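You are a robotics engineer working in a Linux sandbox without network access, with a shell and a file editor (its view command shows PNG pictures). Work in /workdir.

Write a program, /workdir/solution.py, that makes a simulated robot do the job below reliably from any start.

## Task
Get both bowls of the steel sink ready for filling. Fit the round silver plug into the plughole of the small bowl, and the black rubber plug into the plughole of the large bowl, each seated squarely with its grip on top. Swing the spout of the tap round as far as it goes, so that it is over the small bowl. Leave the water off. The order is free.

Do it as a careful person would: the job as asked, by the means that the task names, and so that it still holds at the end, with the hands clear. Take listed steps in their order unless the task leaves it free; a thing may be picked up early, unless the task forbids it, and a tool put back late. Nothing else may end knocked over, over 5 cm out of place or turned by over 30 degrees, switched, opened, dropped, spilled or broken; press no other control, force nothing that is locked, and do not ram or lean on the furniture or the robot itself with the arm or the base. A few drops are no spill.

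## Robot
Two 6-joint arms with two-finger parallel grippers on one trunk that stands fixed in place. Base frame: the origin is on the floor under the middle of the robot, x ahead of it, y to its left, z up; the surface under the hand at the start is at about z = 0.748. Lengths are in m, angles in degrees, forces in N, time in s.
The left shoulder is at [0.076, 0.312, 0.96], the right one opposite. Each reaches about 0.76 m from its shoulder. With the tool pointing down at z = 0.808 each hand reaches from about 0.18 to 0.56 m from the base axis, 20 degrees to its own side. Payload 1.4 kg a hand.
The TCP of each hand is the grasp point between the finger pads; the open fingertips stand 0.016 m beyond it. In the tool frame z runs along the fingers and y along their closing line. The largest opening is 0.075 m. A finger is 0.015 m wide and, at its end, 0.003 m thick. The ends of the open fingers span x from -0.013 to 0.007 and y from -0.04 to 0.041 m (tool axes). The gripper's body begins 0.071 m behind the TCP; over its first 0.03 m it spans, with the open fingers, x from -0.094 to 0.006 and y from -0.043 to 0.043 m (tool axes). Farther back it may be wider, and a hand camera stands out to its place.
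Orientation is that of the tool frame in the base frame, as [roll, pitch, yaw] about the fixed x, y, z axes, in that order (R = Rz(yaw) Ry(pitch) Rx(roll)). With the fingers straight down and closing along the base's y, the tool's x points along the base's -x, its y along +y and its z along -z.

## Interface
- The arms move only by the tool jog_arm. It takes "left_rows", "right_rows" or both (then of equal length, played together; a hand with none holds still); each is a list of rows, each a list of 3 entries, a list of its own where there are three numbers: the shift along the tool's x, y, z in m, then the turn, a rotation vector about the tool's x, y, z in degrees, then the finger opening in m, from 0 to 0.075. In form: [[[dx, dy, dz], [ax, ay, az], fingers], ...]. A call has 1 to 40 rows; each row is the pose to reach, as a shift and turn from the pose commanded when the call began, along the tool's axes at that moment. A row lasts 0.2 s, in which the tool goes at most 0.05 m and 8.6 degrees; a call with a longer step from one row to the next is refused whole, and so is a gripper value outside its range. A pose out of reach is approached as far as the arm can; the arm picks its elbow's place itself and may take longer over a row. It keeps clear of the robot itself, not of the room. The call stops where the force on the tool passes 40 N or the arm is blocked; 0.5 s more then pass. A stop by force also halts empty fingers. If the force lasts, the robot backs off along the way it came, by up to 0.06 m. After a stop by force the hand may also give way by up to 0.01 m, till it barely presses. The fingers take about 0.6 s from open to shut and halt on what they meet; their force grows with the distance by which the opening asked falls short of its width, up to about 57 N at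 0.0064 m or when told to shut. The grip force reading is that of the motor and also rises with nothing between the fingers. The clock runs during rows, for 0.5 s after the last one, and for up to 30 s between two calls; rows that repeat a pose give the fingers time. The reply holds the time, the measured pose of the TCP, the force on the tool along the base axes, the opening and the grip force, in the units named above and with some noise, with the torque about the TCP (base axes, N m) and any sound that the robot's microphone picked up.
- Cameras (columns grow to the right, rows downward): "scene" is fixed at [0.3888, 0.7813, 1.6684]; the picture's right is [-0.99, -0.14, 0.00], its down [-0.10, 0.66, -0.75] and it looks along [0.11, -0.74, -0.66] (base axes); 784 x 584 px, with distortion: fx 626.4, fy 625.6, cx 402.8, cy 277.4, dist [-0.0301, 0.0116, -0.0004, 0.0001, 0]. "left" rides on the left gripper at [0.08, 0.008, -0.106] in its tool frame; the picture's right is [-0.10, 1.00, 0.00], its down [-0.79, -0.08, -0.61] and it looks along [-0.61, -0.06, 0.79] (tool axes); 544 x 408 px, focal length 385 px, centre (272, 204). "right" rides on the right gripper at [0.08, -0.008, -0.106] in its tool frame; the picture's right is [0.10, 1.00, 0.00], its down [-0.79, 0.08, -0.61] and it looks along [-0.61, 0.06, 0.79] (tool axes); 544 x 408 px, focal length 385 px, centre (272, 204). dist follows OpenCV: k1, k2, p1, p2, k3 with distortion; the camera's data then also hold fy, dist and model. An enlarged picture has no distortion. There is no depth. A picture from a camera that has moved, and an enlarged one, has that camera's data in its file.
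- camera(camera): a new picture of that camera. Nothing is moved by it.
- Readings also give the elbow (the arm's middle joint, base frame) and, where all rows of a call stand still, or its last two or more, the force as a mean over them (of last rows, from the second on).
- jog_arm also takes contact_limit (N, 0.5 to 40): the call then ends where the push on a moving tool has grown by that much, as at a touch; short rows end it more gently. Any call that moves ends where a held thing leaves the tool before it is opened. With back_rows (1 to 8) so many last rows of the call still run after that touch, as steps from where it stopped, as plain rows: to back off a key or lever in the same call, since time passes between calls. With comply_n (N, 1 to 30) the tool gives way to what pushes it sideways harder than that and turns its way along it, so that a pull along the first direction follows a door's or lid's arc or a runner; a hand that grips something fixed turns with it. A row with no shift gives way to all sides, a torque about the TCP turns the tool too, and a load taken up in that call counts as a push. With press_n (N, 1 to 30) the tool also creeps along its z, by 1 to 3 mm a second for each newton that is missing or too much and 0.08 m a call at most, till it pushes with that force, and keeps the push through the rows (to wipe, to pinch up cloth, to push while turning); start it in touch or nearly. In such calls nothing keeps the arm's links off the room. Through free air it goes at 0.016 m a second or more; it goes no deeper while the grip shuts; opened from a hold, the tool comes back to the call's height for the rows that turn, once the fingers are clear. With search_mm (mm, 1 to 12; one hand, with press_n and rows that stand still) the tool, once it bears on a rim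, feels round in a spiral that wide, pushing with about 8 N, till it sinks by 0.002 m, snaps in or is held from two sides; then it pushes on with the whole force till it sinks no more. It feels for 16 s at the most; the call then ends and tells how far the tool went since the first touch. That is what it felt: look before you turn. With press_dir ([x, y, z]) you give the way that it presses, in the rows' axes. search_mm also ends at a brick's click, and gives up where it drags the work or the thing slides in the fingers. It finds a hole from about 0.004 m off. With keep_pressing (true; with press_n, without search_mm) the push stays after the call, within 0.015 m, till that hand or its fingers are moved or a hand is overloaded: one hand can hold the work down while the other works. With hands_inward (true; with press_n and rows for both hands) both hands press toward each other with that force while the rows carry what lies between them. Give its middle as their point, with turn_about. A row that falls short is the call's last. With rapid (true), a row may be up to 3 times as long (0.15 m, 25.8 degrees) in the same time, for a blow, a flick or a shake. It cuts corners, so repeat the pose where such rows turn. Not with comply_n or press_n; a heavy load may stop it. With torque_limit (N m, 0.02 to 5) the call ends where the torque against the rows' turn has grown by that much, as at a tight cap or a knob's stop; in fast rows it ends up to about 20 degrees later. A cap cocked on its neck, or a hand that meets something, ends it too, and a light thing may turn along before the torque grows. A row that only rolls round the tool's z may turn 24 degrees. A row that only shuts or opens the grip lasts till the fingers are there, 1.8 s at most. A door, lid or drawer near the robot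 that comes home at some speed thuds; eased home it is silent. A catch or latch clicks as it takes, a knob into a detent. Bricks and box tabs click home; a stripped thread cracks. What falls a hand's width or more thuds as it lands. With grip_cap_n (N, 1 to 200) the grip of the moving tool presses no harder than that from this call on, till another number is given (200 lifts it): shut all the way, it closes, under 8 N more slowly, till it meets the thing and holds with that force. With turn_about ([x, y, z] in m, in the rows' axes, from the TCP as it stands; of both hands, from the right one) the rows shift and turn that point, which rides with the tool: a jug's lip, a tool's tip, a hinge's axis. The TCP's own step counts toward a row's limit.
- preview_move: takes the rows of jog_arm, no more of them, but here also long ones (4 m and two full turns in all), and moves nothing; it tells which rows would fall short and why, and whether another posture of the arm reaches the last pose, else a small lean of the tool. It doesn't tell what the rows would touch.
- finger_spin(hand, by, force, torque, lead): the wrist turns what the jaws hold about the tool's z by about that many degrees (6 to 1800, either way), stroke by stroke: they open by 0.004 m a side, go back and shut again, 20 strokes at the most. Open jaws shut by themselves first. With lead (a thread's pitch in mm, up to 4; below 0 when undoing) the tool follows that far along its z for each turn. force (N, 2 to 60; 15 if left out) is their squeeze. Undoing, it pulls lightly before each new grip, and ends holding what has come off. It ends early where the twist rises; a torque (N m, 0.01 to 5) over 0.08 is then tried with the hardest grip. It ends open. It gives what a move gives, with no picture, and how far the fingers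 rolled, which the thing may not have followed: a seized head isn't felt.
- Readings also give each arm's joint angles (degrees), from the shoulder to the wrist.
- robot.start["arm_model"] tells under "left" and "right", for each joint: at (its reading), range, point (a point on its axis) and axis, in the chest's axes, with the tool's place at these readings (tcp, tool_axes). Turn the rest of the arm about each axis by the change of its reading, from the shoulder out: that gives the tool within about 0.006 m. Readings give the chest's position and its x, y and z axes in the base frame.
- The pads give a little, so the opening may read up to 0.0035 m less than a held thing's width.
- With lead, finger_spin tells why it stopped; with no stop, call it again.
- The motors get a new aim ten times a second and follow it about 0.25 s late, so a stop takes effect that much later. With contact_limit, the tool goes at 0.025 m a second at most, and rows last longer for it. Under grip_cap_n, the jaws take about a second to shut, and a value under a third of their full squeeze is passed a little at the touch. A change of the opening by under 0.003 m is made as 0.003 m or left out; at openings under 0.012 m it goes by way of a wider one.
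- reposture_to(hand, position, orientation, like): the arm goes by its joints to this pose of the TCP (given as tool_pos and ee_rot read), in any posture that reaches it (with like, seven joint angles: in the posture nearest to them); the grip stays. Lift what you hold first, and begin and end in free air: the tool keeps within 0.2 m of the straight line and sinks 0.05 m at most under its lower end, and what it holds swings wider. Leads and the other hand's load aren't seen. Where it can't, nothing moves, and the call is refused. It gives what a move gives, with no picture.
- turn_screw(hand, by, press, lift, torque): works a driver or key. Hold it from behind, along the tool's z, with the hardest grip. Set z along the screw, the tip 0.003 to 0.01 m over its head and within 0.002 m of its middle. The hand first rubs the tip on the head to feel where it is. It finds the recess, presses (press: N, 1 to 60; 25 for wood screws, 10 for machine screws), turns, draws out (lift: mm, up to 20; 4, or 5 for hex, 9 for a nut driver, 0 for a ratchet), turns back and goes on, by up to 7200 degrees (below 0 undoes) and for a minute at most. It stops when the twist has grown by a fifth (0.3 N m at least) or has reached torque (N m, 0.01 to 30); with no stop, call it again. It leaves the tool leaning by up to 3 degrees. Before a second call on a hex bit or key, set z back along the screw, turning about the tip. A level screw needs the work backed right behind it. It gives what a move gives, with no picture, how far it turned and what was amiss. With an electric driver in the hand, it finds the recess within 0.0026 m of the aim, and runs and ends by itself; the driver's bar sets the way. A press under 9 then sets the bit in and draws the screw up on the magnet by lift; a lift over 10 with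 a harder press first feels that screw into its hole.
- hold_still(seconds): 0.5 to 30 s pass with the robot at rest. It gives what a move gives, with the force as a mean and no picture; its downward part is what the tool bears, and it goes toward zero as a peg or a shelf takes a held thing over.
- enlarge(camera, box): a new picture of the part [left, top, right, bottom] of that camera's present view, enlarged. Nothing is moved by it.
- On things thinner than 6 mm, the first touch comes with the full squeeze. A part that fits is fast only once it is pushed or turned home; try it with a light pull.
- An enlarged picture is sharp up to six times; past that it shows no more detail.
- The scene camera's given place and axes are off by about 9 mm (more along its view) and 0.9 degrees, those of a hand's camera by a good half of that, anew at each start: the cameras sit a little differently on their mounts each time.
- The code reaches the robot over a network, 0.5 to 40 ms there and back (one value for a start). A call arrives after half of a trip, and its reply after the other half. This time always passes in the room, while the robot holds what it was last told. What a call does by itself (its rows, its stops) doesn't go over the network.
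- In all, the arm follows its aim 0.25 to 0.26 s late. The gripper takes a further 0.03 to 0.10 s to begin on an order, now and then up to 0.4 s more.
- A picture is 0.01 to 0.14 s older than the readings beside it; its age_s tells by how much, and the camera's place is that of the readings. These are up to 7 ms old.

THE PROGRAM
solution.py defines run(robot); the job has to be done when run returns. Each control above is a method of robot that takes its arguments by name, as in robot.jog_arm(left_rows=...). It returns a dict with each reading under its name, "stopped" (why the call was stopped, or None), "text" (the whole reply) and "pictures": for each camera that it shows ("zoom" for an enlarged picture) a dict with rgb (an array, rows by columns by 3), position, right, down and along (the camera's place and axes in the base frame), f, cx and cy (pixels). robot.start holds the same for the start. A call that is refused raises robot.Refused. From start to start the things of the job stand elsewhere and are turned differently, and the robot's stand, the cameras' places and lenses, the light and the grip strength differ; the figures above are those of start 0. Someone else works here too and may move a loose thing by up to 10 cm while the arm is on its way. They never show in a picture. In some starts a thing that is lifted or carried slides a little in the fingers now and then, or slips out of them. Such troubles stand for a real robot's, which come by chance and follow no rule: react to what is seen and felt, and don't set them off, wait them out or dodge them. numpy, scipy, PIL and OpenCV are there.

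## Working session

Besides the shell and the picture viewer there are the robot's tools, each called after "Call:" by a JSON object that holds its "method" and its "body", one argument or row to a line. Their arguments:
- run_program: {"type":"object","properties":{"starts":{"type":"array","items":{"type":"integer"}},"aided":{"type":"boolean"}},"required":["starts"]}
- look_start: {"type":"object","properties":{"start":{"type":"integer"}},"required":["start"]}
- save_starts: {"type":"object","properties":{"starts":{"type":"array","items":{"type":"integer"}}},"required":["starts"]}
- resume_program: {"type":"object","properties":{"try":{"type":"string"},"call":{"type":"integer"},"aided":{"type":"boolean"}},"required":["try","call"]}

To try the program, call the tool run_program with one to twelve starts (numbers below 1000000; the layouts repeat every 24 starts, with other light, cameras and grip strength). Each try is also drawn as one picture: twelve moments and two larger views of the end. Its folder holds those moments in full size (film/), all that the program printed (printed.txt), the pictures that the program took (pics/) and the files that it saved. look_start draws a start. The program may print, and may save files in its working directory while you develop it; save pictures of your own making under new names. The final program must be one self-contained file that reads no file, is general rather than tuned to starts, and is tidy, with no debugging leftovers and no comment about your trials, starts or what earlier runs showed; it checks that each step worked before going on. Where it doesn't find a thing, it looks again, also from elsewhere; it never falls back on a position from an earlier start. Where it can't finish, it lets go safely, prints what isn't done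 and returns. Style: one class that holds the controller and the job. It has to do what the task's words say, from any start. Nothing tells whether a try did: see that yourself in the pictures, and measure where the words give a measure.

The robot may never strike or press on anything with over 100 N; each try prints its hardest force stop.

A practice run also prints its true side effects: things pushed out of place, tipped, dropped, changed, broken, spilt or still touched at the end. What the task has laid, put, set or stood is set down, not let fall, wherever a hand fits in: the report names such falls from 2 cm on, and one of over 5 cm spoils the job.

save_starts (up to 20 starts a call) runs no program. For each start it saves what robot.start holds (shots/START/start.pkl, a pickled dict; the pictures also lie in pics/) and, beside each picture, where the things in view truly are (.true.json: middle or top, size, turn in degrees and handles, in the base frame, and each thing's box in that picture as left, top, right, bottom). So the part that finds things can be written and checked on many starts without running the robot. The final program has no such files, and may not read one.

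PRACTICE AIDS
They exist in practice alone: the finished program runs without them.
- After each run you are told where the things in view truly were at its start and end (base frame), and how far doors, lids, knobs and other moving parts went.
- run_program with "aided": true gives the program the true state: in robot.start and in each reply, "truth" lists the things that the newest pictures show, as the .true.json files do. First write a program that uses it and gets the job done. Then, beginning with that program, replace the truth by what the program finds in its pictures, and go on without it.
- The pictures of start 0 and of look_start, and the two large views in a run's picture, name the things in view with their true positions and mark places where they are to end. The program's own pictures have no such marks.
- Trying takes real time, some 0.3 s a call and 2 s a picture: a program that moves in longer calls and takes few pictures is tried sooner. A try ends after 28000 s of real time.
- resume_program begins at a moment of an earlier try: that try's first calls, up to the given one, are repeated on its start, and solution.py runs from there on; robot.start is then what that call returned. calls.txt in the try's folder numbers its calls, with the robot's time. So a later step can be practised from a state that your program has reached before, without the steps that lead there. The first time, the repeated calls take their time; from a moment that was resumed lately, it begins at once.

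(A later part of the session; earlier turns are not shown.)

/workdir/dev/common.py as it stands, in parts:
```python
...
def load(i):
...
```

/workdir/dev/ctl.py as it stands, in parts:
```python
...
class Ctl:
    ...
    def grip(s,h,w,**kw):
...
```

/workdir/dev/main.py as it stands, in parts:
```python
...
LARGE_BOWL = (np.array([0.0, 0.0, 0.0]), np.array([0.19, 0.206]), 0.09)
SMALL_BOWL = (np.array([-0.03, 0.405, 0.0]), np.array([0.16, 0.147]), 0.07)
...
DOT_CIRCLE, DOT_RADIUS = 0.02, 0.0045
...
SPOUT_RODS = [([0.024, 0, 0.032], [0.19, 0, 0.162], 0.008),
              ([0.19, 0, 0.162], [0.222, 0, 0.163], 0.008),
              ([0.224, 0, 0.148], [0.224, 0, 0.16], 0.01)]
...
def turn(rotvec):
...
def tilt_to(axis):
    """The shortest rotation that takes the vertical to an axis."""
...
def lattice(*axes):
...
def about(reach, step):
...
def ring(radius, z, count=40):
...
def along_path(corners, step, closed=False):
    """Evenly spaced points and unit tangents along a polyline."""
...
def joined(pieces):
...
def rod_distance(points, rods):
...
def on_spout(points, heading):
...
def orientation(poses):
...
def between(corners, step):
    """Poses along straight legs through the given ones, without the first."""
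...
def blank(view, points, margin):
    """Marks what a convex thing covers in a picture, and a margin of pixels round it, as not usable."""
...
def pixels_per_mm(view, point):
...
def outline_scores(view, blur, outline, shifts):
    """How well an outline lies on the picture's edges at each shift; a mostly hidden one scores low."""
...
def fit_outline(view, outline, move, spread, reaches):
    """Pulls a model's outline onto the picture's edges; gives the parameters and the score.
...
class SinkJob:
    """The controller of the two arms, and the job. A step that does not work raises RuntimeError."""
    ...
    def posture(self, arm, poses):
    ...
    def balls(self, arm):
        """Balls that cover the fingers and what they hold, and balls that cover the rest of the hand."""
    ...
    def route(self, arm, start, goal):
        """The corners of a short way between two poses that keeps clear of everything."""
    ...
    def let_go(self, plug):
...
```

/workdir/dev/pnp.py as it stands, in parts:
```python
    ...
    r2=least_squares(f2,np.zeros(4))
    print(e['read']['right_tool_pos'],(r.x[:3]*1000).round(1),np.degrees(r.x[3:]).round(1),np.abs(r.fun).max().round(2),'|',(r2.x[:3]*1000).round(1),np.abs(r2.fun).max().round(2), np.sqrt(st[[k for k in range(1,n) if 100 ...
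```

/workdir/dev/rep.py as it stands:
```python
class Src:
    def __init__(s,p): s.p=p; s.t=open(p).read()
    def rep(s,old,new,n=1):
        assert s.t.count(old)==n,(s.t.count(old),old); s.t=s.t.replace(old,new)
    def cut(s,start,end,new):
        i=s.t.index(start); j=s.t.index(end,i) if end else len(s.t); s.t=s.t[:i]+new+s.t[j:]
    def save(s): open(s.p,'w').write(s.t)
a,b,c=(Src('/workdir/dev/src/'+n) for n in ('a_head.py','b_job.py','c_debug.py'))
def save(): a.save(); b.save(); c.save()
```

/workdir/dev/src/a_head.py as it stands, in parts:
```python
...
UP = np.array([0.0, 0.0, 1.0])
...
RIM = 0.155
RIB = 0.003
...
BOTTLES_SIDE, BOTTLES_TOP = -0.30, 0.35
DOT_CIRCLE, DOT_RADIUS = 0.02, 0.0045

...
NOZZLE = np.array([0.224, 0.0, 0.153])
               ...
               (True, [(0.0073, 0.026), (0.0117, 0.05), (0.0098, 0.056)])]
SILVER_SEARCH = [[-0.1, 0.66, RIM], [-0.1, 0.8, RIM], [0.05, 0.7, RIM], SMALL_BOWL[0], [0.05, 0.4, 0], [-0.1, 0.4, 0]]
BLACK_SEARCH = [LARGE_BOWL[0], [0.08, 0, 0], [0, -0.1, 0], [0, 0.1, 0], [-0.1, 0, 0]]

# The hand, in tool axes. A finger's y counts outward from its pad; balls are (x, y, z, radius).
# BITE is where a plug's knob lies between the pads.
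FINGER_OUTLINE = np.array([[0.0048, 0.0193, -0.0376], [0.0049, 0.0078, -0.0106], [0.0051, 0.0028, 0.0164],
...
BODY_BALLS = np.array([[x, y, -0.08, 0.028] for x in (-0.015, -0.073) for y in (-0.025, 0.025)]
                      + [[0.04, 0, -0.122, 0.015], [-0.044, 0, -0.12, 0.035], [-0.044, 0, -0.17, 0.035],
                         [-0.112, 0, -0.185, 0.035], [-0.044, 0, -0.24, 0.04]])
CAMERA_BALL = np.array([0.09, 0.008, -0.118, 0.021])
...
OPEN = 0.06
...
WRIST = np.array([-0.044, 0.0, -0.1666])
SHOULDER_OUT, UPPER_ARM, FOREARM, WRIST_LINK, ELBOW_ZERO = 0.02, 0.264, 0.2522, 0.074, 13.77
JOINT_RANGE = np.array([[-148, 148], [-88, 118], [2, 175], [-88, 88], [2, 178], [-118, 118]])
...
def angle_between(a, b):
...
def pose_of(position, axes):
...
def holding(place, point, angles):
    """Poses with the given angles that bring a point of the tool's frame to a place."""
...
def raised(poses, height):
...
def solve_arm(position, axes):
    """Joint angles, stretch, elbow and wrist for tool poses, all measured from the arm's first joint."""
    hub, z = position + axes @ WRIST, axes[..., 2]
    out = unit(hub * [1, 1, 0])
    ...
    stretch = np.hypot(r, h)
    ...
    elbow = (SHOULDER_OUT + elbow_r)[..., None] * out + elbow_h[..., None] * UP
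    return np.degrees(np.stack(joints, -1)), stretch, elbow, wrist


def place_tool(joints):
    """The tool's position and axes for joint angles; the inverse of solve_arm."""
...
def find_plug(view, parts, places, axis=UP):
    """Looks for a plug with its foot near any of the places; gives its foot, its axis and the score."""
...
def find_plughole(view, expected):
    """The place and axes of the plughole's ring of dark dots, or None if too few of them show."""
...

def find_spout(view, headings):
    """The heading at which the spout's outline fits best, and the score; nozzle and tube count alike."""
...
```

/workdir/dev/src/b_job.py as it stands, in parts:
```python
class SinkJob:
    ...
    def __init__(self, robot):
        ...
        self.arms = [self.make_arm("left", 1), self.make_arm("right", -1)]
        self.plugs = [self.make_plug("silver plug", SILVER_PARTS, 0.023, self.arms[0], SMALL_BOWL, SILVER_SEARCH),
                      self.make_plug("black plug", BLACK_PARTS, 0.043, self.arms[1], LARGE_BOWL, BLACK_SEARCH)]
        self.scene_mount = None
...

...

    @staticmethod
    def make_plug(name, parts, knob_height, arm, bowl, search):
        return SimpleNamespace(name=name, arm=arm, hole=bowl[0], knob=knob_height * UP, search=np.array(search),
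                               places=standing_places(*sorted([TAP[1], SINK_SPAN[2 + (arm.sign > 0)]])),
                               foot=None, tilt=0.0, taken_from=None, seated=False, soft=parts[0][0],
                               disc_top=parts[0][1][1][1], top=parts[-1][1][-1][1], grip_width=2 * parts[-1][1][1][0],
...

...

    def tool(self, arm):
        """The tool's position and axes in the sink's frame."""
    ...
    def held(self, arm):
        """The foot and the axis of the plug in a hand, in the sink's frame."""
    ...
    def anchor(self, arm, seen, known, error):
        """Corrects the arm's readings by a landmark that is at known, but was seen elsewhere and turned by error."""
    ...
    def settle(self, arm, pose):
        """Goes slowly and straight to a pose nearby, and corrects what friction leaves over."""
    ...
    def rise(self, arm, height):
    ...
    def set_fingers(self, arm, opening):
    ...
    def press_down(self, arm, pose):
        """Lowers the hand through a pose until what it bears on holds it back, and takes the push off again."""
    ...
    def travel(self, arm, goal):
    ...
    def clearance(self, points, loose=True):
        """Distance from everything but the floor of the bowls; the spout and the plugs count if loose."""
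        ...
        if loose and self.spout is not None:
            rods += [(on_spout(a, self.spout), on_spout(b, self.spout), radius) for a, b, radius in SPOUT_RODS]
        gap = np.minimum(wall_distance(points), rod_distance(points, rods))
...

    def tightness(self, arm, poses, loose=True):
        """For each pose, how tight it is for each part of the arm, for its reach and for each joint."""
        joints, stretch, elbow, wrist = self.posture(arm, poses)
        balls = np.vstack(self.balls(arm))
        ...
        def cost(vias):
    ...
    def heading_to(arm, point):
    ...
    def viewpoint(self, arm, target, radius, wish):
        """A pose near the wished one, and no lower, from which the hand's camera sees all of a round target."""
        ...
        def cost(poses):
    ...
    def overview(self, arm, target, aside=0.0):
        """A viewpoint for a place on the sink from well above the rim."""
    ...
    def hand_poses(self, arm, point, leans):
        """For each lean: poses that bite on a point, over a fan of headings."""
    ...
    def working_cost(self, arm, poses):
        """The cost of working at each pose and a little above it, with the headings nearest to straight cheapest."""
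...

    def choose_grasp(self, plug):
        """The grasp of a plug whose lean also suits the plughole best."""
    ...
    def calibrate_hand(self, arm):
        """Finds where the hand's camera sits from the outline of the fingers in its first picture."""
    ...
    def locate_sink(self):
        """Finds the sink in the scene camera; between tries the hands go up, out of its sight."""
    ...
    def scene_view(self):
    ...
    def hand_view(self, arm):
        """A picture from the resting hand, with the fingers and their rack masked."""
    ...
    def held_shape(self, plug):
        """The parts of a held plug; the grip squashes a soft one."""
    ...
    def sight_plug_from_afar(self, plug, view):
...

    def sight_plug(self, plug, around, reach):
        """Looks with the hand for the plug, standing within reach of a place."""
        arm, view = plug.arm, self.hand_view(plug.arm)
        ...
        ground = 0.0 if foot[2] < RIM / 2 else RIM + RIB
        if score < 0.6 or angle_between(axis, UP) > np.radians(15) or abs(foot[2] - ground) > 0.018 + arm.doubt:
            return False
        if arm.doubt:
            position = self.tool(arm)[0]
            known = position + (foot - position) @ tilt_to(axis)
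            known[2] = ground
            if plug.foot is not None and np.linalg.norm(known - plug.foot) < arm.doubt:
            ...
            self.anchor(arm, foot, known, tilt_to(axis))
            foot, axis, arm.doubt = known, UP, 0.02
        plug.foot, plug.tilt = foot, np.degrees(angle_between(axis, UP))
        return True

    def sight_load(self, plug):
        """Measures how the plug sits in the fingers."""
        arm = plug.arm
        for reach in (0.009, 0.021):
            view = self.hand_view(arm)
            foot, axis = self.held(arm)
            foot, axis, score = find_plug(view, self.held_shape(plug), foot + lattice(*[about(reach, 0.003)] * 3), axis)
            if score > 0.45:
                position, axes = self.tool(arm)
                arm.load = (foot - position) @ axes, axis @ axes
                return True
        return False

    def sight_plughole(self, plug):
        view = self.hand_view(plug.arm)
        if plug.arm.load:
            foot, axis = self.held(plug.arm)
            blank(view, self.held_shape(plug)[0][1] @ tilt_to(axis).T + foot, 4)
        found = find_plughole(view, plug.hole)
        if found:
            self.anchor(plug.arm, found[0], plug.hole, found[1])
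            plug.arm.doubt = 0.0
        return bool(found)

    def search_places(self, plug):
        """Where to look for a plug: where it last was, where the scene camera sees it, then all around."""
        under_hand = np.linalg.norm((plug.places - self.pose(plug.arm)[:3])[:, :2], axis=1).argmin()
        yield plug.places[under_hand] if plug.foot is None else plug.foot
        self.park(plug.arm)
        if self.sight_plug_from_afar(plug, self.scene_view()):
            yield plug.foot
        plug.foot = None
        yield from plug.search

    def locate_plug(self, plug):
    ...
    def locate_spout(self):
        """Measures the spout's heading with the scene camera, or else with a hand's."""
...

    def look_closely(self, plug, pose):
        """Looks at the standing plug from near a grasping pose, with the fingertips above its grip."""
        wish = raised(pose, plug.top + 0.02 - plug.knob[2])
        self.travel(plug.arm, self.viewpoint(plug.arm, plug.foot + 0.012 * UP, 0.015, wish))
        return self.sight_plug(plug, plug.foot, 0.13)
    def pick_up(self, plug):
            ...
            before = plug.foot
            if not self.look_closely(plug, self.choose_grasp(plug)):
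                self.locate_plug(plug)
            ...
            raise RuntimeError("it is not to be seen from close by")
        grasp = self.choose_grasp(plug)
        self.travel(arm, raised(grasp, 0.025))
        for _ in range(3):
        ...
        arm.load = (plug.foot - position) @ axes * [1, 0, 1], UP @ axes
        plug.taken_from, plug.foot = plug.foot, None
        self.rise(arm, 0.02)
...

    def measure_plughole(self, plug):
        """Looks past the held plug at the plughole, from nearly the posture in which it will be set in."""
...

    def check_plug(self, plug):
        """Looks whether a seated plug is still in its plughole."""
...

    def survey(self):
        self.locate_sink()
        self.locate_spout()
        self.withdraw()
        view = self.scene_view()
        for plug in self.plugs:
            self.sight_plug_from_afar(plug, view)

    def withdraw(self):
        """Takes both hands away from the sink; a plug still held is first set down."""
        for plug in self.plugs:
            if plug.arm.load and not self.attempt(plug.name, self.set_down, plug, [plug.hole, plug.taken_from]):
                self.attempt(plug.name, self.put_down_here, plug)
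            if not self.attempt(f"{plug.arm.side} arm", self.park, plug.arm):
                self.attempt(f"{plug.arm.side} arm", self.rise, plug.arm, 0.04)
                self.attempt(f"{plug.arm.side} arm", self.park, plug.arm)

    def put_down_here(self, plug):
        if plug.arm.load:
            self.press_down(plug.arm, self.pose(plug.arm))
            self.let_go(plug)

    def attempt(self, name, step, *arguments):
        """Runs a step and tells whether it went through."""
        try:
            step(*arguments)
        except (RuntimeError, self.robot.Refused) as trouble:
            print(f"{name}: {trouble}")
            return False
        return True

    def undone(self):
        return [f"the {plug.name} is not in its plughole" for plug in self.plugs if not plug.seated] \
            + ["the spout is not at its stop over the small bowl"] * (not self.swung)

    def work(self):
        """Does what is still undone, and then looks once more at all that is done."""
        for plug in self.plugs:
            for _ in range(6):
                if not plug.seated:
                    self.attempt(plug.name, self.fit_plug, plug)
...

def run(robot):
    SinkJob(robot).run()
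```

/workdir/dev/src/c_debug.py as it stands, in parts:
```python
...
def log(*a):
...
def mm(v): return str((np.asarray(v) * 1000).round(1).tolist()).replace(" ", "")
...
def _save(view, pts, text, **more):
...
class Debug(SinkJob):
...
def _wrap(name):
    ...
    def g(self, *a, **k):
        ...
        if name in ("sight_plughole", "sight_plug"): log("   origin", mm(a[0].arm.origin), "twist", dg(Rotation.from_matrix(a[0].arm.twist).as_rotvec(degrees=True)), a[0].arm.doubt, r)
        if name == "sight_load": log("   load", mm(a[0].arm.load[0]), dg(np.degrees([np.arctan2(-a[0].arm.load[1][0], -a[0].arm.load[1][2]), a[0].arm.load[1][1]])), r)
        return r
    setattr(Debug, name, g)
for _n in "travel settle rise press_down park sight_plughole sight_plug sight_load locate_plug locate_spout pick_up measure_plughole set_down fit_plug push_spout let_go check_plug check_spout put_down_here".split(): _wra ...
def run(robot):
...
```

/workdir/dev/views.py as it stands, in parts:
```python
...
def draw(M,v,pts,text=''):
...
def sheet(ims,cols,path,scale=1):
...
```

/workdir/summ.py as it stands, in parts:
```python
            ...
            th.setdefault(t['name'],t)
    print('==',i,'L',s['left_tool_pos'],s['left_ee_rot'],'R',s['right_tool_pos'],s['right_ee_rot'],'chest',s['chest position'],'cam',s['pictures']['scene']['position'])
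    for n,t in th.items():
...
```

```bash
cd /workdir/dev && cat > t_fl2.py <<'EOF'
import main as M; from main import *; from views import *
import sys,time
FLANGE=0.0394
def trace_plughole(view, expected):
    pieces = [along_path(ring(FLANGE, 0)[::-1], 0.002, True)]
    pieces += [along_path(ring(DOT_RADIUS, 0)[::-1] + dot, 0.002, True) for dot in ring(DOT_CIRCLE, 0, 12)[1::2]]
    points, tangents = joined(pieces)
    outline = points, tangents, np.linalg.norm(points, axis=1) < 0.03
    places = expected + lattice(about(0.018, 0.0015), about(0.018, 0.0015), about(0.012, 0.003))
    size = pixels_per_mm(view, expected)
    sc=outline_scores(view, size, outline, places)
    place = places[sc.argmax()]
    x, score = fit_outline(view, lambda x: outline, lambda x, p: p + place + x, np.full(3, 0.01),
                           np.array([1.5, 1.5, 1, 1, 0.7, 0.7, 0.5]) * size)
    other=sc[np.linalg.norm((places-place)[:,:2],axis=1)>0.008].max()
    return place + x, score, sc.max(),other, points
truth={4:[(-3,-1),(-1,6)],5:[(-1,-1),(-1,-2)],6:[(-2,0),(1,-4)],7:[(-1,3),(1,-3)],8:[(1,4),(0,1)],9:[(-2,0),(-1,-3)],10:[(-2,1),(-1,-3)],11:[(-2,3),(-4,2)]}
ims=[]
for s in truth:
    d=f'../runs/012_start{s}'; txt=open(d+'/debug.txt').read()
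    for m in re.finditer(r'^set_down (\w+).*?^let_go.*?#(\d+) plug',txt,re.S|re.M):
        ns=[int(n) for n in re.findall(r'#(\d+) plug',m.group(0))]; k=int(m.group(1)=='black'); hole=[SMALL_BOWL,LARGE_BOWL][k][0]
        vs=[lv(f'{d}/view_{n:03d}.pkl') for n in ns]
        if np.linalg.norm(vs[0].foot-hole)>.05: continue
        out=[]
        for v in vs[0],vs[-2],vs[-1]:
            for dark,cl in v.parts: blank(v,cl@tilt_to(v.axis).T+v.foot,3)
            t=time.time(); c,sc,s0,oth,pts=trace_plughole(v,hole)
            out.append(f'h{(v.foot-c)[2]*1e3:4.0f} {sc:.2f}/{s0:.2f}/{oth:.2f} off {((vs[-1].foot-c)[:2]*1e3).round(1)}')
            ims.append(draw(M,v,pts+c,f'{s} {sc:.2f}')[:220])
        print(s,k,truth[s][k],'now',((vs[-1].foot-hole)[:2]*1e3).round(1),'|',' | '.join(out))
sheet(ims[:36],6,'t.png',.6)
EOF
python t_fl2.py
```

```text
4 0 (-3, -1) now [-0.9  0.2] | h  32 0.37/0.38/0.30 off [-5.5  2.6] | h  -1 0.52/0.45/0.32 off [-0.9 -1.4] | h  -1 0.47/0.42/0.33 off [-1.7 -1.4]
4 1 (-1, 6) now [ 1.6 -0.8] | h  11 0.60/0.45/0.30 off [0.5 5.4] | h  -1 0.66/0.60/0.43 off [1.1 4.9] | h  -7 0.30/0.25/0.22 off [ 6.3 -1. ]
5 0 (-1, -1) now [ 0.  -1.6] | h  24 0.35/0.43/0.35 off [-2.6 -0.1] | h  -1 0.50/0.47/0.33 off [ 0.5 -2.6] | h  -2 0.46/0.43/0.36 off [ 0.1 -3.1]
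5 1 (-1, -2) now [1.7 0.7] | h  17 0.53/0.43/0.19 off [ 2.9 -1.5] | h  -1 0.48/0.40/0.28 off [ 2.8 -0.9] | h  -5 0.43/0.43/0.35 off [ 2.6 -1.1]
6 0 (-2, 0) now [ 1.5 -1.3] | h  14 0.44/0.38/0.35 off [ 0.6 -4.4] | h  -2 0.45/0.33/0.22 off [ 1.5 -1.9] | h  -2 0.27/0.35/0.26 off [-0.  -1.6]
6 1 (1, -4) now [1.9 0.4] | h  18 0.58/0.50/0.27 off [ 3.8 -4.3] | h  -0 0.69/0.61/0.37 off [ 3.4 -2.7] | h  -7 0.42/0.50/0.39 off [ 6.6 -1.1]
7 0 (-1, 3) now [1.3 0. ] | h  28 0.26/0.35/0.34 off [1.6 1. ] | h  -2 0.47/0.38/0.25 off [2.4 0. ] | h  -3 0.35/0.36/0.31 off [1.5 0.4]
7 1 (1, -3) now [1.3 0.7] | h  16 0.68/0.50/0.30 off [ 3.7 -5.9] | h  -0 0.65/0.54/0.35 off [ 2.5 -3.9] | h  -3 0.45/0.46/0.39 off [ 3.3 -3.7]
8 0 (1, 4) now [ 0.1 -0.2] | h  22 0.27/0.38/0.36 off [19.  -0.6] | h  -3 0.50/0.49/0.36 off [3.  0.4] | h  -8 0.42/0.34/0.29 off [ 4.6 -1. ]
8 1 (0, 1) now [ 3.4 -1.2] | h  23 0.66/0.64/0.35 off [1.8 2.1] | h  -1 0.65/0.57/0.30 off [ 2.8 -0. ] | h  -0 0.29/0.35/0.32 off [0.5 2. ]
9 0 (-2, 0) now [-0.4  0.6] | h  17 0.43/0.37/0.31 off [0.1 2.3] | h  -2 0.58/0.47/0.32 off [-0.4  1.3] | h  -3 0.56/0.58/0.40 off [-0.4  1.4]
9 1 (-1, -3) now [-0.2 -0.1] | h  19 0.46/0.44/0.27 off [ 0.5 -4.1] | h  -1 0.63/0.51/0.37 off [ 1.4 -3.2] | h  -5 0.37/0.31/0.26 off [ 4.  -0.6]
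10 0 (-2, 1) now [-0.2  0.4] | h  26 0.29/0.35/0.34 off [-1.2  1.8] | h  -1 0.54/0.46/0.31 off [-0.4  0. ] | h  -1 0.48/0.45/0.32 off [-1.1 -0.2]
10 1 (-1, -3) now [ 0.7 -0.6] | h  20 0.41/0.36/0.26 off [ 0.5 -4.3] | h  -1 0.64/0.46/0.35 off [ 0.4 -2.3] | h -14 0.14/0.22/0.22 off [ 18.5 -11.4]
11 0 (-2, 3) now [-0.4 -1.5] | h  13 0.43/0.29/0.24 off [-1.6  0.1] | h   1 0.44/0.41/0.30 off [-1.6  2.1] | h  -2 0.54/0.46/0.31 off [-0.2  1.4]
11 1 (-4, 2) now [1.1 0.6] | h  22 0.55/0.50/0.48 off [-2.6  1.5] | h  -0 0.45/0.53/0.45 off [-2.6  1.2] | h -13 0.29/0.31/0.31 off [17.9 19.6]
```

View /workdir/dev/t.png

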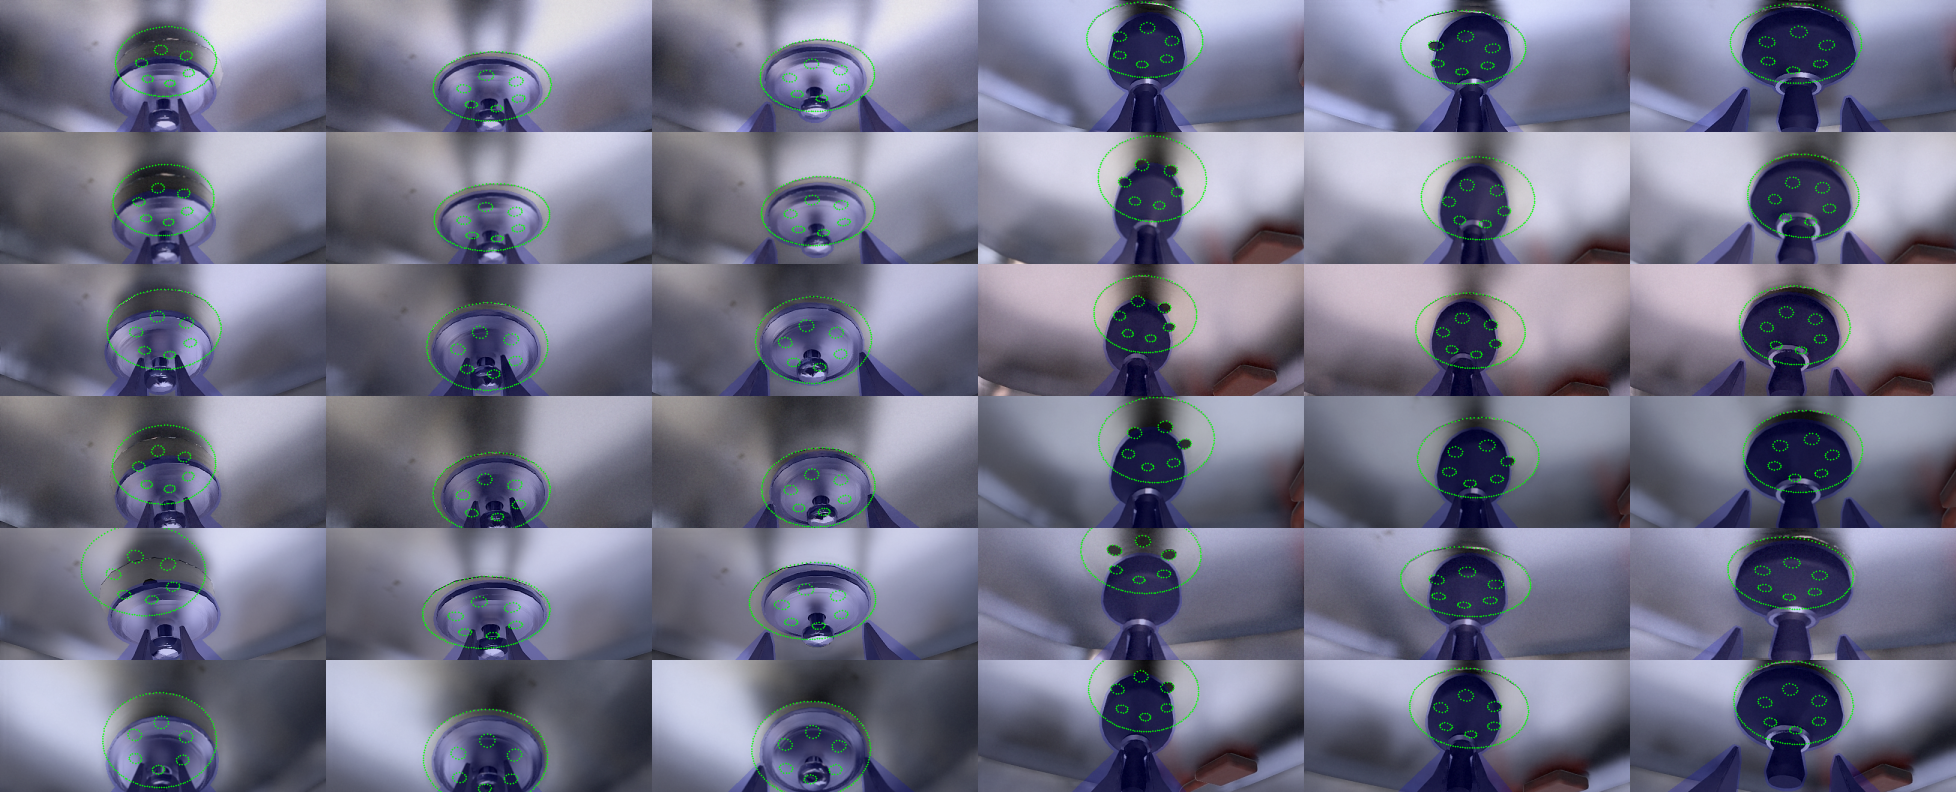

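```bash
cd /workdir/dev && cat > slides.py <<'EOF'
import sys,re,numpy as np
for d in sys.argv[1:]:
    txt=open(d+'/debug.txt').read(); out=[]
    for blk in re.split(r'^pick_up ',txt,flags=re.M)[1:]:
        L=re.findall(r'load \[(.*?)\] \[(.*?)\] (\w+)',blk); h=0.023 if blk[0]=='s' else 0.043
        ks=[]
        for p,a,ok in L[:3]:
            p=np.array(eval(p)); l=np.radians(eval(a)[0]); ks.append('(%.0f,%.0f,%.0f)'%(p[0]-1e3*h*np.sin(l),p[2]-1e3*h*np.cos(l),np.degrees(l))+('' if ok=='True' else '?'))
        if ks or 'slipped' in blk: out.append(blk[0]+''.join(ks)+(' SLIP' if 'slipped' in blk else ''))
    print(d.split('/')[-1],' '.join(out))
EOF
python slides.py ../runs/011_* ../runs/012_*; grep -h "w 0.0[12]" ../runs/012_start4/debug.txt | awk '{print $(NF-1),$NF}' | sort | uniq -c | sort -rn | head -5
```

```text
011_start1 s(0,3,18)(-1,4,17)(-0,2,18) s(-1,3,17)(-2,4,16)(-1,2,17) b(2,6,40)(2,7,40)(1,6,42) b(-3,-0,18)(-3,-0,18)(-3,-0,18)
011_start2 s(1,2,30)(1,2,30)(1,1,30) s(5,6,18)(5,7,18)(5,6,20) b(0,5,21)(0,5,21)(-0,5,20)
011_start3 s(0,2,25)(-0,2,25)(0,1,26) b(2,6,42)(2,6,42)(2,6,43)
011_start4 s(0,7,26) SLIP b(4,4,35)(4,4,33)(4,4,33) s SLIP s SLIP s(1,6,29) SLIP s(3,5,29)(2,7,30)(3,5,31)
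012_start10 s(-3,6,25)(-2,6,24)(-2,5,24) b(-5,5,32)(-5,5,32)(-5,5,32)
012_start11 s(-7,7,34)(-7,6,34)(-5,5,34) s(-4,5,36)(-5,5,35)(-3,4,37) s(-5,5,32)(-4,4,33)(-4,4,33) b(-3,5,59)(-3,5,59)(-3,5,59)
012_start4 s(-5,5,25)(-5,4,24)(-5,4,25) b(-3,4,34)(-3,3,34)(-4,3,34)
012_start5 s(-5,5,22)(-4,8,25)(-4,7,26) b(-5,-2,21)(-6,0,20)(-6,-0,20)
012_start6 s(-7,4,22)(-6,5,17)(-5,4,17) b(-5,2,24)(-4,2,24)(-5,2,24)
012_start7 s(-8,7,17)(-9,8,17)(-7,6,18) b(-7,0,26)(-8,0,26)(-8,1,26)
012_start8 s(-3,4,27)(-3,3,27)(-3,3,28) b(-4,4,36)(-5,5,36)(-5,5,36)
012_start9 s(-6,2,6)(-6,3,6)(-7,3,6) b(-4,6,29)(-4,6,29)(-4,6,29)
      3 0.0196 50.1
      2 0.0138 50.2
      2 0.0138 50.0
      1 0.0295 0.2
      1 0.0295 0.1
```

```bash
cd /workdir/dev && cat > t_br.py <<'EOF'
import main as M; from main import *; import pickle
st,rec=pickle.load(open('../runs/012_start4/rec.pkl','rb'))
class R: start=st
j=SinkJob(R); j.spout=205; arm=j.arms[1]
arm.origin=np.array([635.9,-253.8,753.1])/1e3; arm.twist=turn(np.radians([4.1,.3,-4.1])); arm.load=(np.array([.0208,0,.0383]),np.array([-np.sin(.6),0,-np.cos(.6)]))
def show(a,b):
    c=j.route(arm,a,b); P=between(c,.01); balls=np.vstack(j.balls(arm))
    rods=[(on_spout(a,205),on_spout(b,205),r) for a,b,r in SPOUT_RODS]
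    pts=P[:,None,:3]+balls[:,:3]@orientation(P).swapaxes(-1,-2); g=rod_distance(pts,rods)-balls[:,3]
    print(len(c),(g.min(1)*1e3).round().astype(int), balls[g.min(0).argmin()])
v=np.array([-.0731,.1068,.1427,-12.8,26.1,1.3])
show(np.array([.044,-.055,.072,-10,36,0]),v); show(v,np.array([-.0048,.0016,.0643,-30.4,34,1.1]))
for r in rec:
    s=r['state']
    if 119<s['time_s']<131: print(s['time_s'],len(r['rows']),s['right_tool_pos'],s['right_ee_rot'],s['right_joint angles'])
print(j.posture(arm,v))
EOF
python t_br.py; cd ../runs/012_start4; ls pics | sed -n '1,200p' | grep png | tr '\n' ' '
```

```text
4 [120 116 112 108 102  96  91  85  80  75  70  66  62  58  52  47  42  37
  34  31  30  29  30  32] [-0.073  0.025 -0.08   0.028]
4 [31 30 31 32 34 37 39 42 45 47 48 52 57 62 64 66 69 71 74] [-0.073  0.025 -0.08   0.028]
119.3 5 [0.677, -0.3072, 0.813] [173.7, 35.4, 165.1] [-1.0, 66.1, 0.0, 45.5, 32.7, 91.9, 11.4]
124.9 16 [0.562, -0.148, 0.8913] [172.8, 28.3, 162.2] [17.4, 41.8, 0.0, 69.6, 41.0, 99.7, 31.1]
129.7 13 [0.6262, -0.2525, 0.808] [172.5, 33.0, 144.5] [6.8, 55.0, 0.0, 66.6, 28.0, 105.5, 35.8]
(array([17.03761312, 43.66219297, 64.86747752, 45.57875871, 81.81001013,
       31.41181829]), np.float64(0.46575311901836236), array([0.19339001, 0.05926411, 0.19098364]), array([0.43369007, 0.13290374, 0.17005699]))
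000_left.png 000_right.png 000_scene.png 001_scene.png 005_scene.png 010_left.png 014_left.png 018_scene.png 021_left.png 025_left.png 031_left.png 036_left.png 040_left.png 044_left.png 054_left.png 060_left.png 065_left.png 074_right.png 077_right.png 081_right.png 088_right.png 091_right.png 096_right.png 100_right.png 103_right.png 114_right.png 119_right.png 124_right.png 127_scene.png 167_scene.png 168_scene.png 196_scene.png 199_left.png 204_right.png 206_scene.png 
```

```bash
cd /workdir/dev && cat >> t_br.py <<'EOF'
rods=[(on_spout(a,205),on_spout(b,205),r) for a,b,r in SPOUT_RODS]
for k,r in enumerate(rec):
    if 120<r['state']['time_s']<131:
        p,A=place_tool(rec[k-1]['aim'])
        for row in r['rows']:
            q=p+A@row[0]+arm.base-arm.origin; B=A@turn(np.radians(row[1]))@arm.twist
            print((q*1e3).round(),pose_of(q,B)[3:].round(),'nozzle in tool',((on_spout(NOZZLE,205)-q)@B*1e3).round())
EOF
python t_br.py | tail -30; cd ../runs/012_start4/film; python - <<'EOF'
import cv2,numpy as np
ims=[cv2.resize(cv2.imread(f)[130:330,240:480],None,fx=2.2,fy=2.2,interpolation=cv2.INTER_CUBIC) for f in ['05_106s.png','06_125s.png','07_157s.png']]
im=np.hstack(ims); cv2.imwrite('/workdir/dev/t.png',(255*(im/255)**.6).astype(np.uint8))
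EOF
```

```text
       31.41181829]), np.float64(0.46575311901836236), array([0.19339001, 0.05926411, 0.19098364]), array([0.43369007, 0.13290374, 0.17005699]))
[ 40. -49.  78.] [-11.  36.  -0.] nozzle in tool [ -82.  163. -226.]
[ 34. -43.  78.] [-11.  35.  -1.] nozzle in tool [ -84.  157. -224.]
[ 27. -33.  86.] [-11.  35.  -0.] nozzle in tool [ -84.  149. -214.]
[ 20. -23.  93.] [-11.  34.  -0.] nozzle in tool [ -84.  141. -203.]
[ 13. -13. 101.] [-12.  34.  -0.] nozzle in tool [ -85.  133. -193.]
[  6.  -3. 109.] [-12.  33.  -0.] nozzle in tool [ -85.  125. -183.]
[ -2.   7. 116.] [-12.  32.  -0.] nozzle in tool [ -86.  117. -173.]
[-10.  17. 122.] [-13.  31.   0.] nozzle in tool [ -88.  109. -164.]
[-18.  27. 129.] [-13.  30.   0.] nozzle in tool [ -90.  101. -154.]
[-25.  37. 138.] [-13.  30.   0.] nozzle in tool [ -91.   94. -143.]
[-31.  48. 147.] [-14.  29.   1.] nozzle in tool [ -91.   86. -132.]
[-42.  62. 144.] [-13.  29.   1.] nozzle in tool [-105.   74. -128.]
[-51.  77. 145.] [-13.  29.   1.] nozzle in tool [-116.   63. -121.]
[-61.  91. 145.] [-13.  29.   1.] nozzle in tool [-128.   51. -114.]
[-71. 106. 146.] [-13.  29.   1.] nozzle in tool [-139.   39. -107.]
[-71. 106. 146.] [-13.  29.   1.] nozzle in tool [-139.   39. -107.]
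[-68. 100. 140.] [-14.  28.   1.] nozzle in tool [-135.   45. -118.]
[-66.  94. 134.] [-15.  26.   1.] nozzle in tool [-130.   50. -129.]
[-57.  83. 135.] [-17.  25.   1.] nozzle in tool [-115.   60. -136.]
[-49.  73. 136.] [-19.  24.   1.] nozzle in tool [ -99.   69. -143.]
[-38.  63. 130.] [-21.  25.   1.] nozzle in tool [ -91.   75. -153.]
[-31.  55. 123.] [-23.  26.   1.] nozzle in tool [ -85.   81. -163.]
[-24.  47. 117.] [-25.  26.   1.] nozzle in tool [ -78.   86. -174.]
[-16.  38. 110.] [-26.  27.   1.] nozzle in tool [ -71.   90. -185.]
[-14.  28. 109.] [-27.  29.   1.] nozzle in tool [ -72.   99. -186.]
[-10.  19.  96.] [-28.  31.   1.] nozzle in tool [ -76.  105. -199.]
[-7.  9. 83.] [-29.  33.   1.] nozzle in tool [ -81.  112. -212.]
[-7. -1. 57.] [-31.  34.   0.] nozzle in tool [ -93.  116. -238.]
[-7. -1. 57.] [-31.  34.   0.] nozzle in tool [ -93.  116. -238.]
```

View /workdir/dev/t.png

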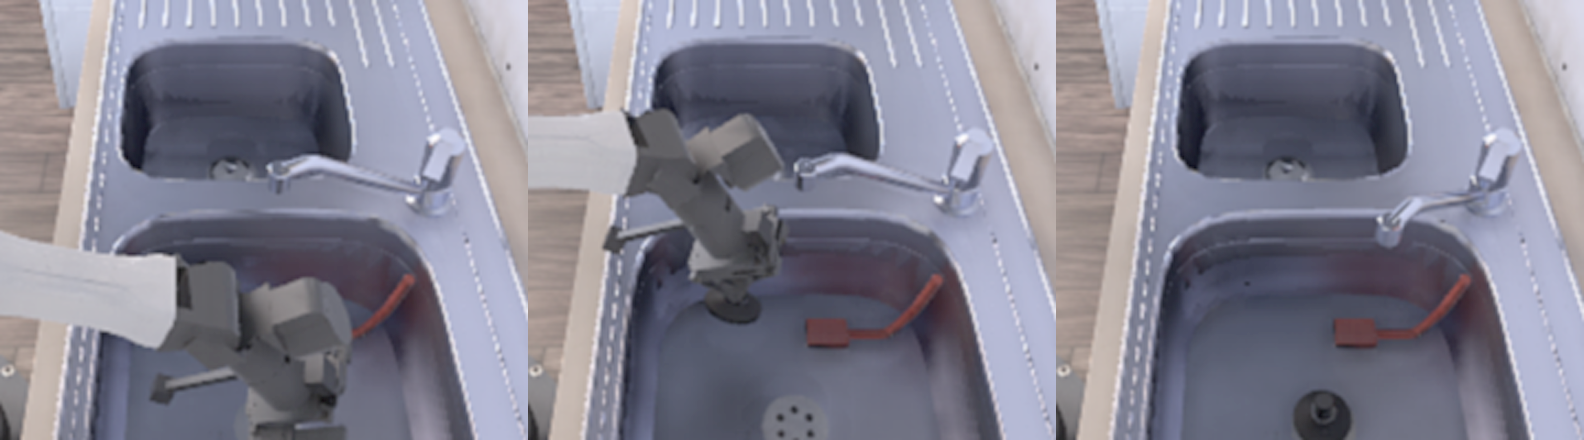

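```bash
cd /workdir/dev && python - <<'EOF'
from rep import *
a.rep('DOT_CIRCLE, DOT_RADIUS = 0.02, 0.0045','FLANGE, DOT_CIRCLE, DOT_RADIUS = 0.0394, 0.02, 0.0045')
a.rep('''+ [[0.04, 0, -0.122, 0.015], [-0.044, 0, -0.12, 0.035], [-0.044, 0, -0.17, 0.035],
                         [-0.112, 0, -0.185, 0.035], [-0.044, 0, -0.24, 0.04]])''','''+ [[0.04, 0, -0.122, 0.015], [-0.044, 0, -0.12, 0.035], [-0.044, 0, -0.17, 0.035]])''')
a.rep('''SHOULDER_OUT, UPPER_ARM,''','''MOTOR_OUT, LINK_RADIUS = 0.068, 0.04
SHOULDER_OUT, UPPER_ARM,''')
a.rep('''"""Joint angles, stretch, elbow and wrist for tool poses, all measured from the arm's first joint."""''','''"""Joint angles, stretch and points on the wrist and forearm for tool poses, all from the arm's first joint."""''')
a.rep('''    return np.degrees(np.stack(joints, -1)), stretch, elbow, wrist
''','''    links = [hub + 0.25 * (wrist - hub) - MOTOR_OUT * level] + [wrist + share * (elbow - wrist) for share in (0, 0.25, 0.5)]
    return np.degrees(np.stack(joints, -1)), stretch, np.stack(links, -2)
''')
b.cut('        joints, stretch, elbow, wrist = self.posture','        spare =','''        joints, stretch, links = self.posture(arm, poses)
        balls = np.vstack(self.balls(arm))
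        hand = poses[..., None, :3] + balls[:, :3] @ orientation(poses).swapaxes(-1, -2)
        points = np.concatenate([hand, links + arm.base - arm.origin], -2)
        gap = np.minimum(self.clearance(points, loose), points[..., 2] + 0.01) - np.r_[balls[:, 3], [LINK_RADIUS] * 4]
''')
b.rep('on_spout(b, self.spout), radius) for a, b, radius in SPOUT_RODS]','on_spout(b, self.spout), 0.015) for a, b, _ in SPOUT_RODS]')
a.rep('''def find_spout(view, headings):''','''def trace_plughole(view, expected, reach):
    """The middle of a partly covered plughole near a place on the floor, by its flange and dots, and the score."""
    circles = [ring(FLANGE, 0)] + [ring(DOT_RADIUS, 0) + dot for dot in ring(DOT_CIRCLE, 0, 12)[1::2]]
    points, tangents = joined(along_path(circle[::-1], 0.002, True) for circle in circles)
    outline = points, tangents, np.linalg.norm(points, axis=1) < 0.03
    places = expected + lattice(about(reach, 0.001), about(reach, 0.001), [0.0, 0.002])
    size = pixels_per_mm(view, expected)
    place = places[outline_scores(view, 0.7 * size, outline, places).argmax()]
    shift, score = fit_outline(view, lambda x: outline, lambda x, p: p + place + x, np.array([0.01, 0.01, 0.002]),
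                               np.array([1, 1, 0.7, 0.7, 0.5]) * size)
    return place + shift, score


def find_spout(view, headings):''')
a.cut('SILVER_SEARCH =','\n# The hand, in tool','''
# Level spots on each plug's side of the sink: where to look for it, and where to stand it for a new hold.
SILVER_SPOTS = [[-0.12, 0.65, RIM + RIB], [-0.12, 0.8, RIM + RIB], [0.03, 0.65, RIM + RIB], [0.03, 0.8, RIM + RIB],
                [0.05, 0.4, 0], [-0.03, 0.47, 0], [-0.03, 0.34, 0]]
BLACK_SPOTS = [[0.08, 0, 0], [0, -0.09, 0], [0, 0.09, 0], [-0.08, 0, 0]]
''')
b.rep('SILVER_SEARCH','SILVER_SPOTS'); b.rep('BLACK_SEARCH','BLACK_SPOTS')
b.rep('bowl, search):','bowl, spots):'); b.rep('search=np.array(search)','spots=np.array(spots)'); b.rep('taken_from=None, ','')
b.rep('        yield from plug.search\n','        yield from [plug.hole, *plug.spots]\n')
b.cut('    def choose_grasp(','    @staticmethod\n    def pushing_poses','''    def choose_grasp(self, plug, foot):
        """The grasp of a plug at a place whose lean also suits the plughole best, and its cost."""
        leans = np.arange(0.0, 63, 2)
        picks, puts = (self.hand_poses(plug.arm, place + plug.knob, leans) for place in (foot, plug.hole))
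        pick_costs, put_costs = (self.working_cost(plug.arm, poses) for poses in (picks, puts))
        costs = pick_costs.min(1) + np.minimum(put_costs.min(1), 4) + 0.01 * leans
        return picks[costs.argmin(), pick_costs[costs.argmin()].argmin()], costs.min()

    def placing_pose(self, arm, goal, headings=None):
        """The best pose that stands the held plug squarely on a goal, and its cost."""
        foot, axis = arm.load
        lean, bank = np.degrees([np.arctan2(-axis[0], -axis[2]), np.arcsin(axis[1])])
        headings = self.heading_to(arm, goal) + about(50, 5) if headings is None else headings
        poses = holding(goal, foot, lattice(headings, [lean], [bank]))
        costs = self.working_cost(arm, raised(poses, 0.005))
        return poses[costs.argmin()], costs.min()

    def choose_goal(self, plug):
        """The plughole, if the hand gets at it with its present hold; or else the spot that gives the best new hold."""
        pose, _ = self.placing_pose(plug.arm, plug.hole)
        if self.tightness(plug.arm, raised(pose, 0.005)).max() < 0.65:
            return plug.hole
        return min(plug.spots, key=lambda spot: self.placing_pose(plug.arm, spot)[1] + self.choose_grasp(plug, spot)[1])

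''')
b.rep('''    def sight_plug(self, plug, around, reach):
        """Looks with the hand for the plug, standing within reach of a place."""''','''    def sight_plug(self, plug, around, reach):
        """Looks with the hand for the plug, standing within reach of a place; a wide search needs a better fit."""''')
b.rep('''        if score < 0.6 or angle_between(axis, UP) > np.radians(15) or abs(foot[2] - ground) > 0.018 + arm.doubt:
''','''        tilt = np.degrees(angle_between(axis, UP))
        if score < (0.45 if reach < 0.05 else 0.58) or tilt > 15 or abs(foot[2] - ground) > 0.018 + arm.doubt:
''')
b.rep('''            foot, axis, arm.doubt = known, UP, 0.02
        plug.foot, plug.tilt = foot, np.degrees(angle_between(axis, UP))
''','''            foot, tilt, arm.doubt = known, 0.0, 0.02
        plug.foot, plug.tilt = foot, tilt
''')
b.cut('    def sight_load(','    def search_places','''    def sight_load(self, plug):
        """Measures how the plug sits in the fingers; gives the picture with the plug masked."""
        arm = plug.arm
        for reach in (0.009, 0.021):
            view = self.hand_view(arm)
            foot, axis = self.held(arm)
            foot, axis, score = find_plug(view, self.held_shape(plug), foot + lattice(*[about(reach, 0.003)] * 3), axis)
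            if score > 0.42:
                position, axes = self.tool(arm)
                arm.load = (foot - position) @ axes, axis @ axes
                break
        foot, axis = self.held(arm)
        blank(view, self.held_shape(plug)[0][1] @ tilt_to(axis).T + foot, 3)
        return view

    def sight_plughole(self, plug):
        """Corrects the arm's readings by the dots of the plughole, if they show."""
        found = find_plughole(self.sight_load(plug) if plug.arm.load else self.hand_view(plug.arm), plug.hole)
        if found:
            self.anchor(plug.arm, found[0], plug.hole, found[1])
            plug.arm.doubt = 0.0
        return bool(found)

    def sight_flange(self, plug, view):
        """Corrects the arm's readings by what shows of the plughole round the held plug, which stands on the floor."""
        expected = np.r_[plug.hole[:2], self.held(plug.arm)[0][2]]
        middle, score = trace_plughole(view, expected, 0.018 + plug.arm.doubt)
        if score > 0.35:
            self.anchor(plug.arm, middle, plug.hole, np.eye(3))
            plug.arm.doubt = 0.0
        return score > 0.35

''')
b.rep('''        if arm.doubt:
            self.travel(arm, self.overview(arm, plug.hole))
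            self.sight_plughole(plug)
        if plug.foot is None''','''        if plug.foot is None''')
b.rep('''    def look_closely(self, plug, pose):
        """Looks at the standing plug from near a grasping pose, with the fingertips above its grip."""
        wish = raised(pose, plug.top + 0.02 - plug.knob[2])
''','''    def take_bearings(self, plug):
        """Corrects the arm's readings by a look at the plughole, or at the plug where that covers it."""
        self.travel(plug.arm, self.overview(plug.arm, plug.hole))
        if not self.sight_plughole(plug):
            self.locate_plug(plug)

    def look_closely(self, plug):
        """Looks at the standing plug from near its grasp, with the fingertips above its knob."""
        wish = raised(self.choose_grasp(plug, plug.foot)[0], plug.top + 0.02 - plug.knob[2])
''')
b.rep('self.look_closely(plug, self.choose_grasp(plug))','self.look_closely(plug)')
b.rep('''        grasp = self.choose_grasp(plug)
''','''        grasp, _ = self.choose_grasp(plug, plug.foot)
        if self.tightness(arm, grasp, loose=False).max() > 0.95:
            raise RuntimeError("it is out of reach")
''')
b.rep('plug.taken_from, plug.foot = plug.foot, None','plug.foot = None')
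b.cut('    def measure_plughole','    def check_plug','''    def look_past(self, plug):
        """Looks past the held plug at the plughole, from one side and then from the other."""
        for aside in (0.07, -0.07):
            wish = raised(self.placing_pose(plug.arm, plug.hole)[0], 0.03) + [0, aside, 0, 0, 0, 0]
            self.travel(plug.arm, self.viewpoint(plug.arm, plug.hole, 0.033 + plug.arm.doubt / 2, wish))
            if self.sight_plughole(plug):
                return
        if plug.arm.doubt:
            raise RuntimeError("its plughole is not to be seen")

    def stand_on(self, plug, goal):
        """Stands the held plug on a goal and presses it down; on the plughole, again until it is centred."""
        arm, drift, looked_past = plug.arm, np.zeros(3), False
        pose, _ = self.placing_pose(arm, goal)
        for _ in range(5):
            self.travel(arm, raised(pose, 0.02))
            self.sight_load(plug)
            pose, _ = self.placing_pose(arm, goal - drift, pose[3:4])
            self.settle(arm, raised(pose, 0.012))
            self.press_down(arm, pose)
            view = self.sight_load(plug)
            if goal is not plug.hole:
                return
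            drift[:2] += 0.6 * np.clip(self.held(arm)[0] - goal, -0.008, 0.008)[:2]
            if not self.sight_flange(plug, view) and not looked_past:
                self.rise(arm, 0.02)
                self.look_past(plug)
                looked_past = True
            elif np.linalg.norm((self.held(arm)[0] - goal)[:2]) < 0.0025:
                return
        self.press_down(arm, self.pose(arm))

    def let_go(self, plug):
        """Frees the knob, then opens wide and looks whether the plug stands squarely in its plughole."""
        arm = plug.arm
        plug.foot, arm.load = self.held(arm)[0], None
        self.set_fingers(arm, plug.grip_width + 0.01)
        self.rise(arm, 0.008)
        self.set_fingers(arm, OPEN)
        seen = self.sight_plug(plug, plug.foot, 0.02)
        self.rise(arm, 0.035)
        plug.seated = seen and plug.tilt < 6 and np.linalg.norm((plug.foot - plug.hole)[:2]) < 0.005

    def fit_plug(self, plug):
        if not plug.arm.load:
            self.pick_up(plug)
        self.stand_on(plug, self.choose_goal(plug))
        self.let_go(plug)

''')
b.cut('    def survey(','def run(robot):','''    def survey(self):
        self.locate_sink()
        self.locate_spout()
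        self.withdraw()
        view = self.scene_view()
        for plug in self.plugs:
            self.sight_plug_from_afar(plug, view)
        for plug in self.plugs[::-1]:
            self.attempt(plug.name, self.take_bearings, plug)
            self.withdraw()

    def put_down_here(self, plug):
        self.press_down(plug.arm, self.pose(plug.arm))
        self.let_go(plug)

    def withdraw(self):
        """Takes both hands away from the sink; a plug still held is first set down."""
        for plug in self.plugs:
            if plug.arm.load:
                self.attempt(plug.name, self.put_down_here, plug)
            if not self.attempt(f"{plug.arm.side} arm", self.park, plug.arm):
                self.attempt(f"{plug.arm.side} arm", self.rise, plug.arm, 0.04)
                self.attempt(f"{plug.arm.side} arm", self.park, plug.arm)

    def attempt(self, name, step, *arguments):
        """Runs a step and tells whether it went through."""
        try:
            step(*arguments)
        except (RuntimeError, self.robot.Refused) as trouble:
            print(f"{name}: {trouble}")
            return False
        return True

    def undone(self):
        return [f"the {plug.name} is not in its plughole" for plug in self.plugs if not plug.seated] \\
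            + ["the spout is not at its stop over the small bowl"] * (not self.swung)

    def work_on_plug(self, plug):
        for _ in range(6):
            if not plug.seated:
                self.attempt(plug.name, self.fit_plug, plug)
        self.withdraw()

    def work(self):
        """Does what is still undone, each bowl while the spout is over the other, and looks at it all once more."""
        self.work_on_plug(self.plugs[0])
        for _ in range(4):
            if not self.swung and not self.attempt("spout", self.push_spout):
                self.withdraw()
        self.work_on_plug(self.plugs[1])
        for plug in self.plugs:
            if plug.seated:
                self.attempt(plug.name, self.check_plug, plug)
                self.withdraw()
        if self.swung:
            self.attempt("spout", self.check_spout)

    def run(self):
        for arm in self.arms:
            self.calibrate_hand(arm)
        if self.attempt("sink", self.survey):
            for _ in range(3):
                if self.undone():
                    self.work()
        print("Not done: " + "; ".join(self.undone()) if self.undone() else "Done.")


''')
c.rep('measure_plughole set_down','look_past stand_on take_bearings sight_flange')
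c.rep('''def find_spout(view, headings):''','''_trace = trace_plughole
def trace_plughole(view, expected, reach):
    r = _trace(view, expected, reach)
    n = _save(view, np.vstack([ring(DOT_CIRCLE, 0, 12)[1::2], ring(FLANGE, 0)]) + r[0], f"flange {r[1]:.2f}", flange=r, expected=expected)
    log(f"   #{n} flange", mm(r[0] - expected), f"z {expected[2]*1e3:.1f} score {r[1]:.2f}")
    return r
def find_spout(view, headings):''')
c.rep('''[1][1]])), r)''','''[1][1]])), True)''')
save()
EOF
grep -n "def stand_on" -A26 src/b_job.py
```

```text
494:    def stand_on(self, plug, goal):
495-        """Stands the held plug on a goal and presses it down; on the plughole, again until it is centred."""
496-        arm, drift, looked_past = plug.arm, np.zeros(3), False
497-        pose, _ = self.placing_pose(arm, goal)
498-        for _ in range(5):
499-            self.travel(arm, raised(pose, 0.02))
500-            self.sight_load(plug)
501-            pose, _ = self.placing_pose(arm, goal - drift, pose[3:4])
502-            self.settle(arm, raised(pose, 0.012))
503-            self.press_down(arm, pose)
504-            view = self.sight_load(plug)
505-            if goal is not plug.hole:
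506-                return
507-            drift[:2] += 0.6 * np.clip(self.held(arm)[0] - goal, -0.008, 0.008)[:2]
508-            if not self.sight_flange(plug, view) and not looked_past:
509-                self.rise(arm, 0.02)
510-                self.look_past(plug)
511-                looked_past = True
512-            elif np.linalg.norm((self.held(arm)[0] - goal)[:2]) < 0.0025:
513-                return
514-        self.press_down(arm, self.pose(arm))
515-
516-    def let_go(self, plug):
517-        """Frees the knob, then opens wide and looks whether the plug stands squarely in its plughole."""
518-        arm = plug.arm
519-        plug.foot, arm.load = self.held(arm)[0], None
520-        self.set_fingers(arm, plug.grip_width + 0.01)
```

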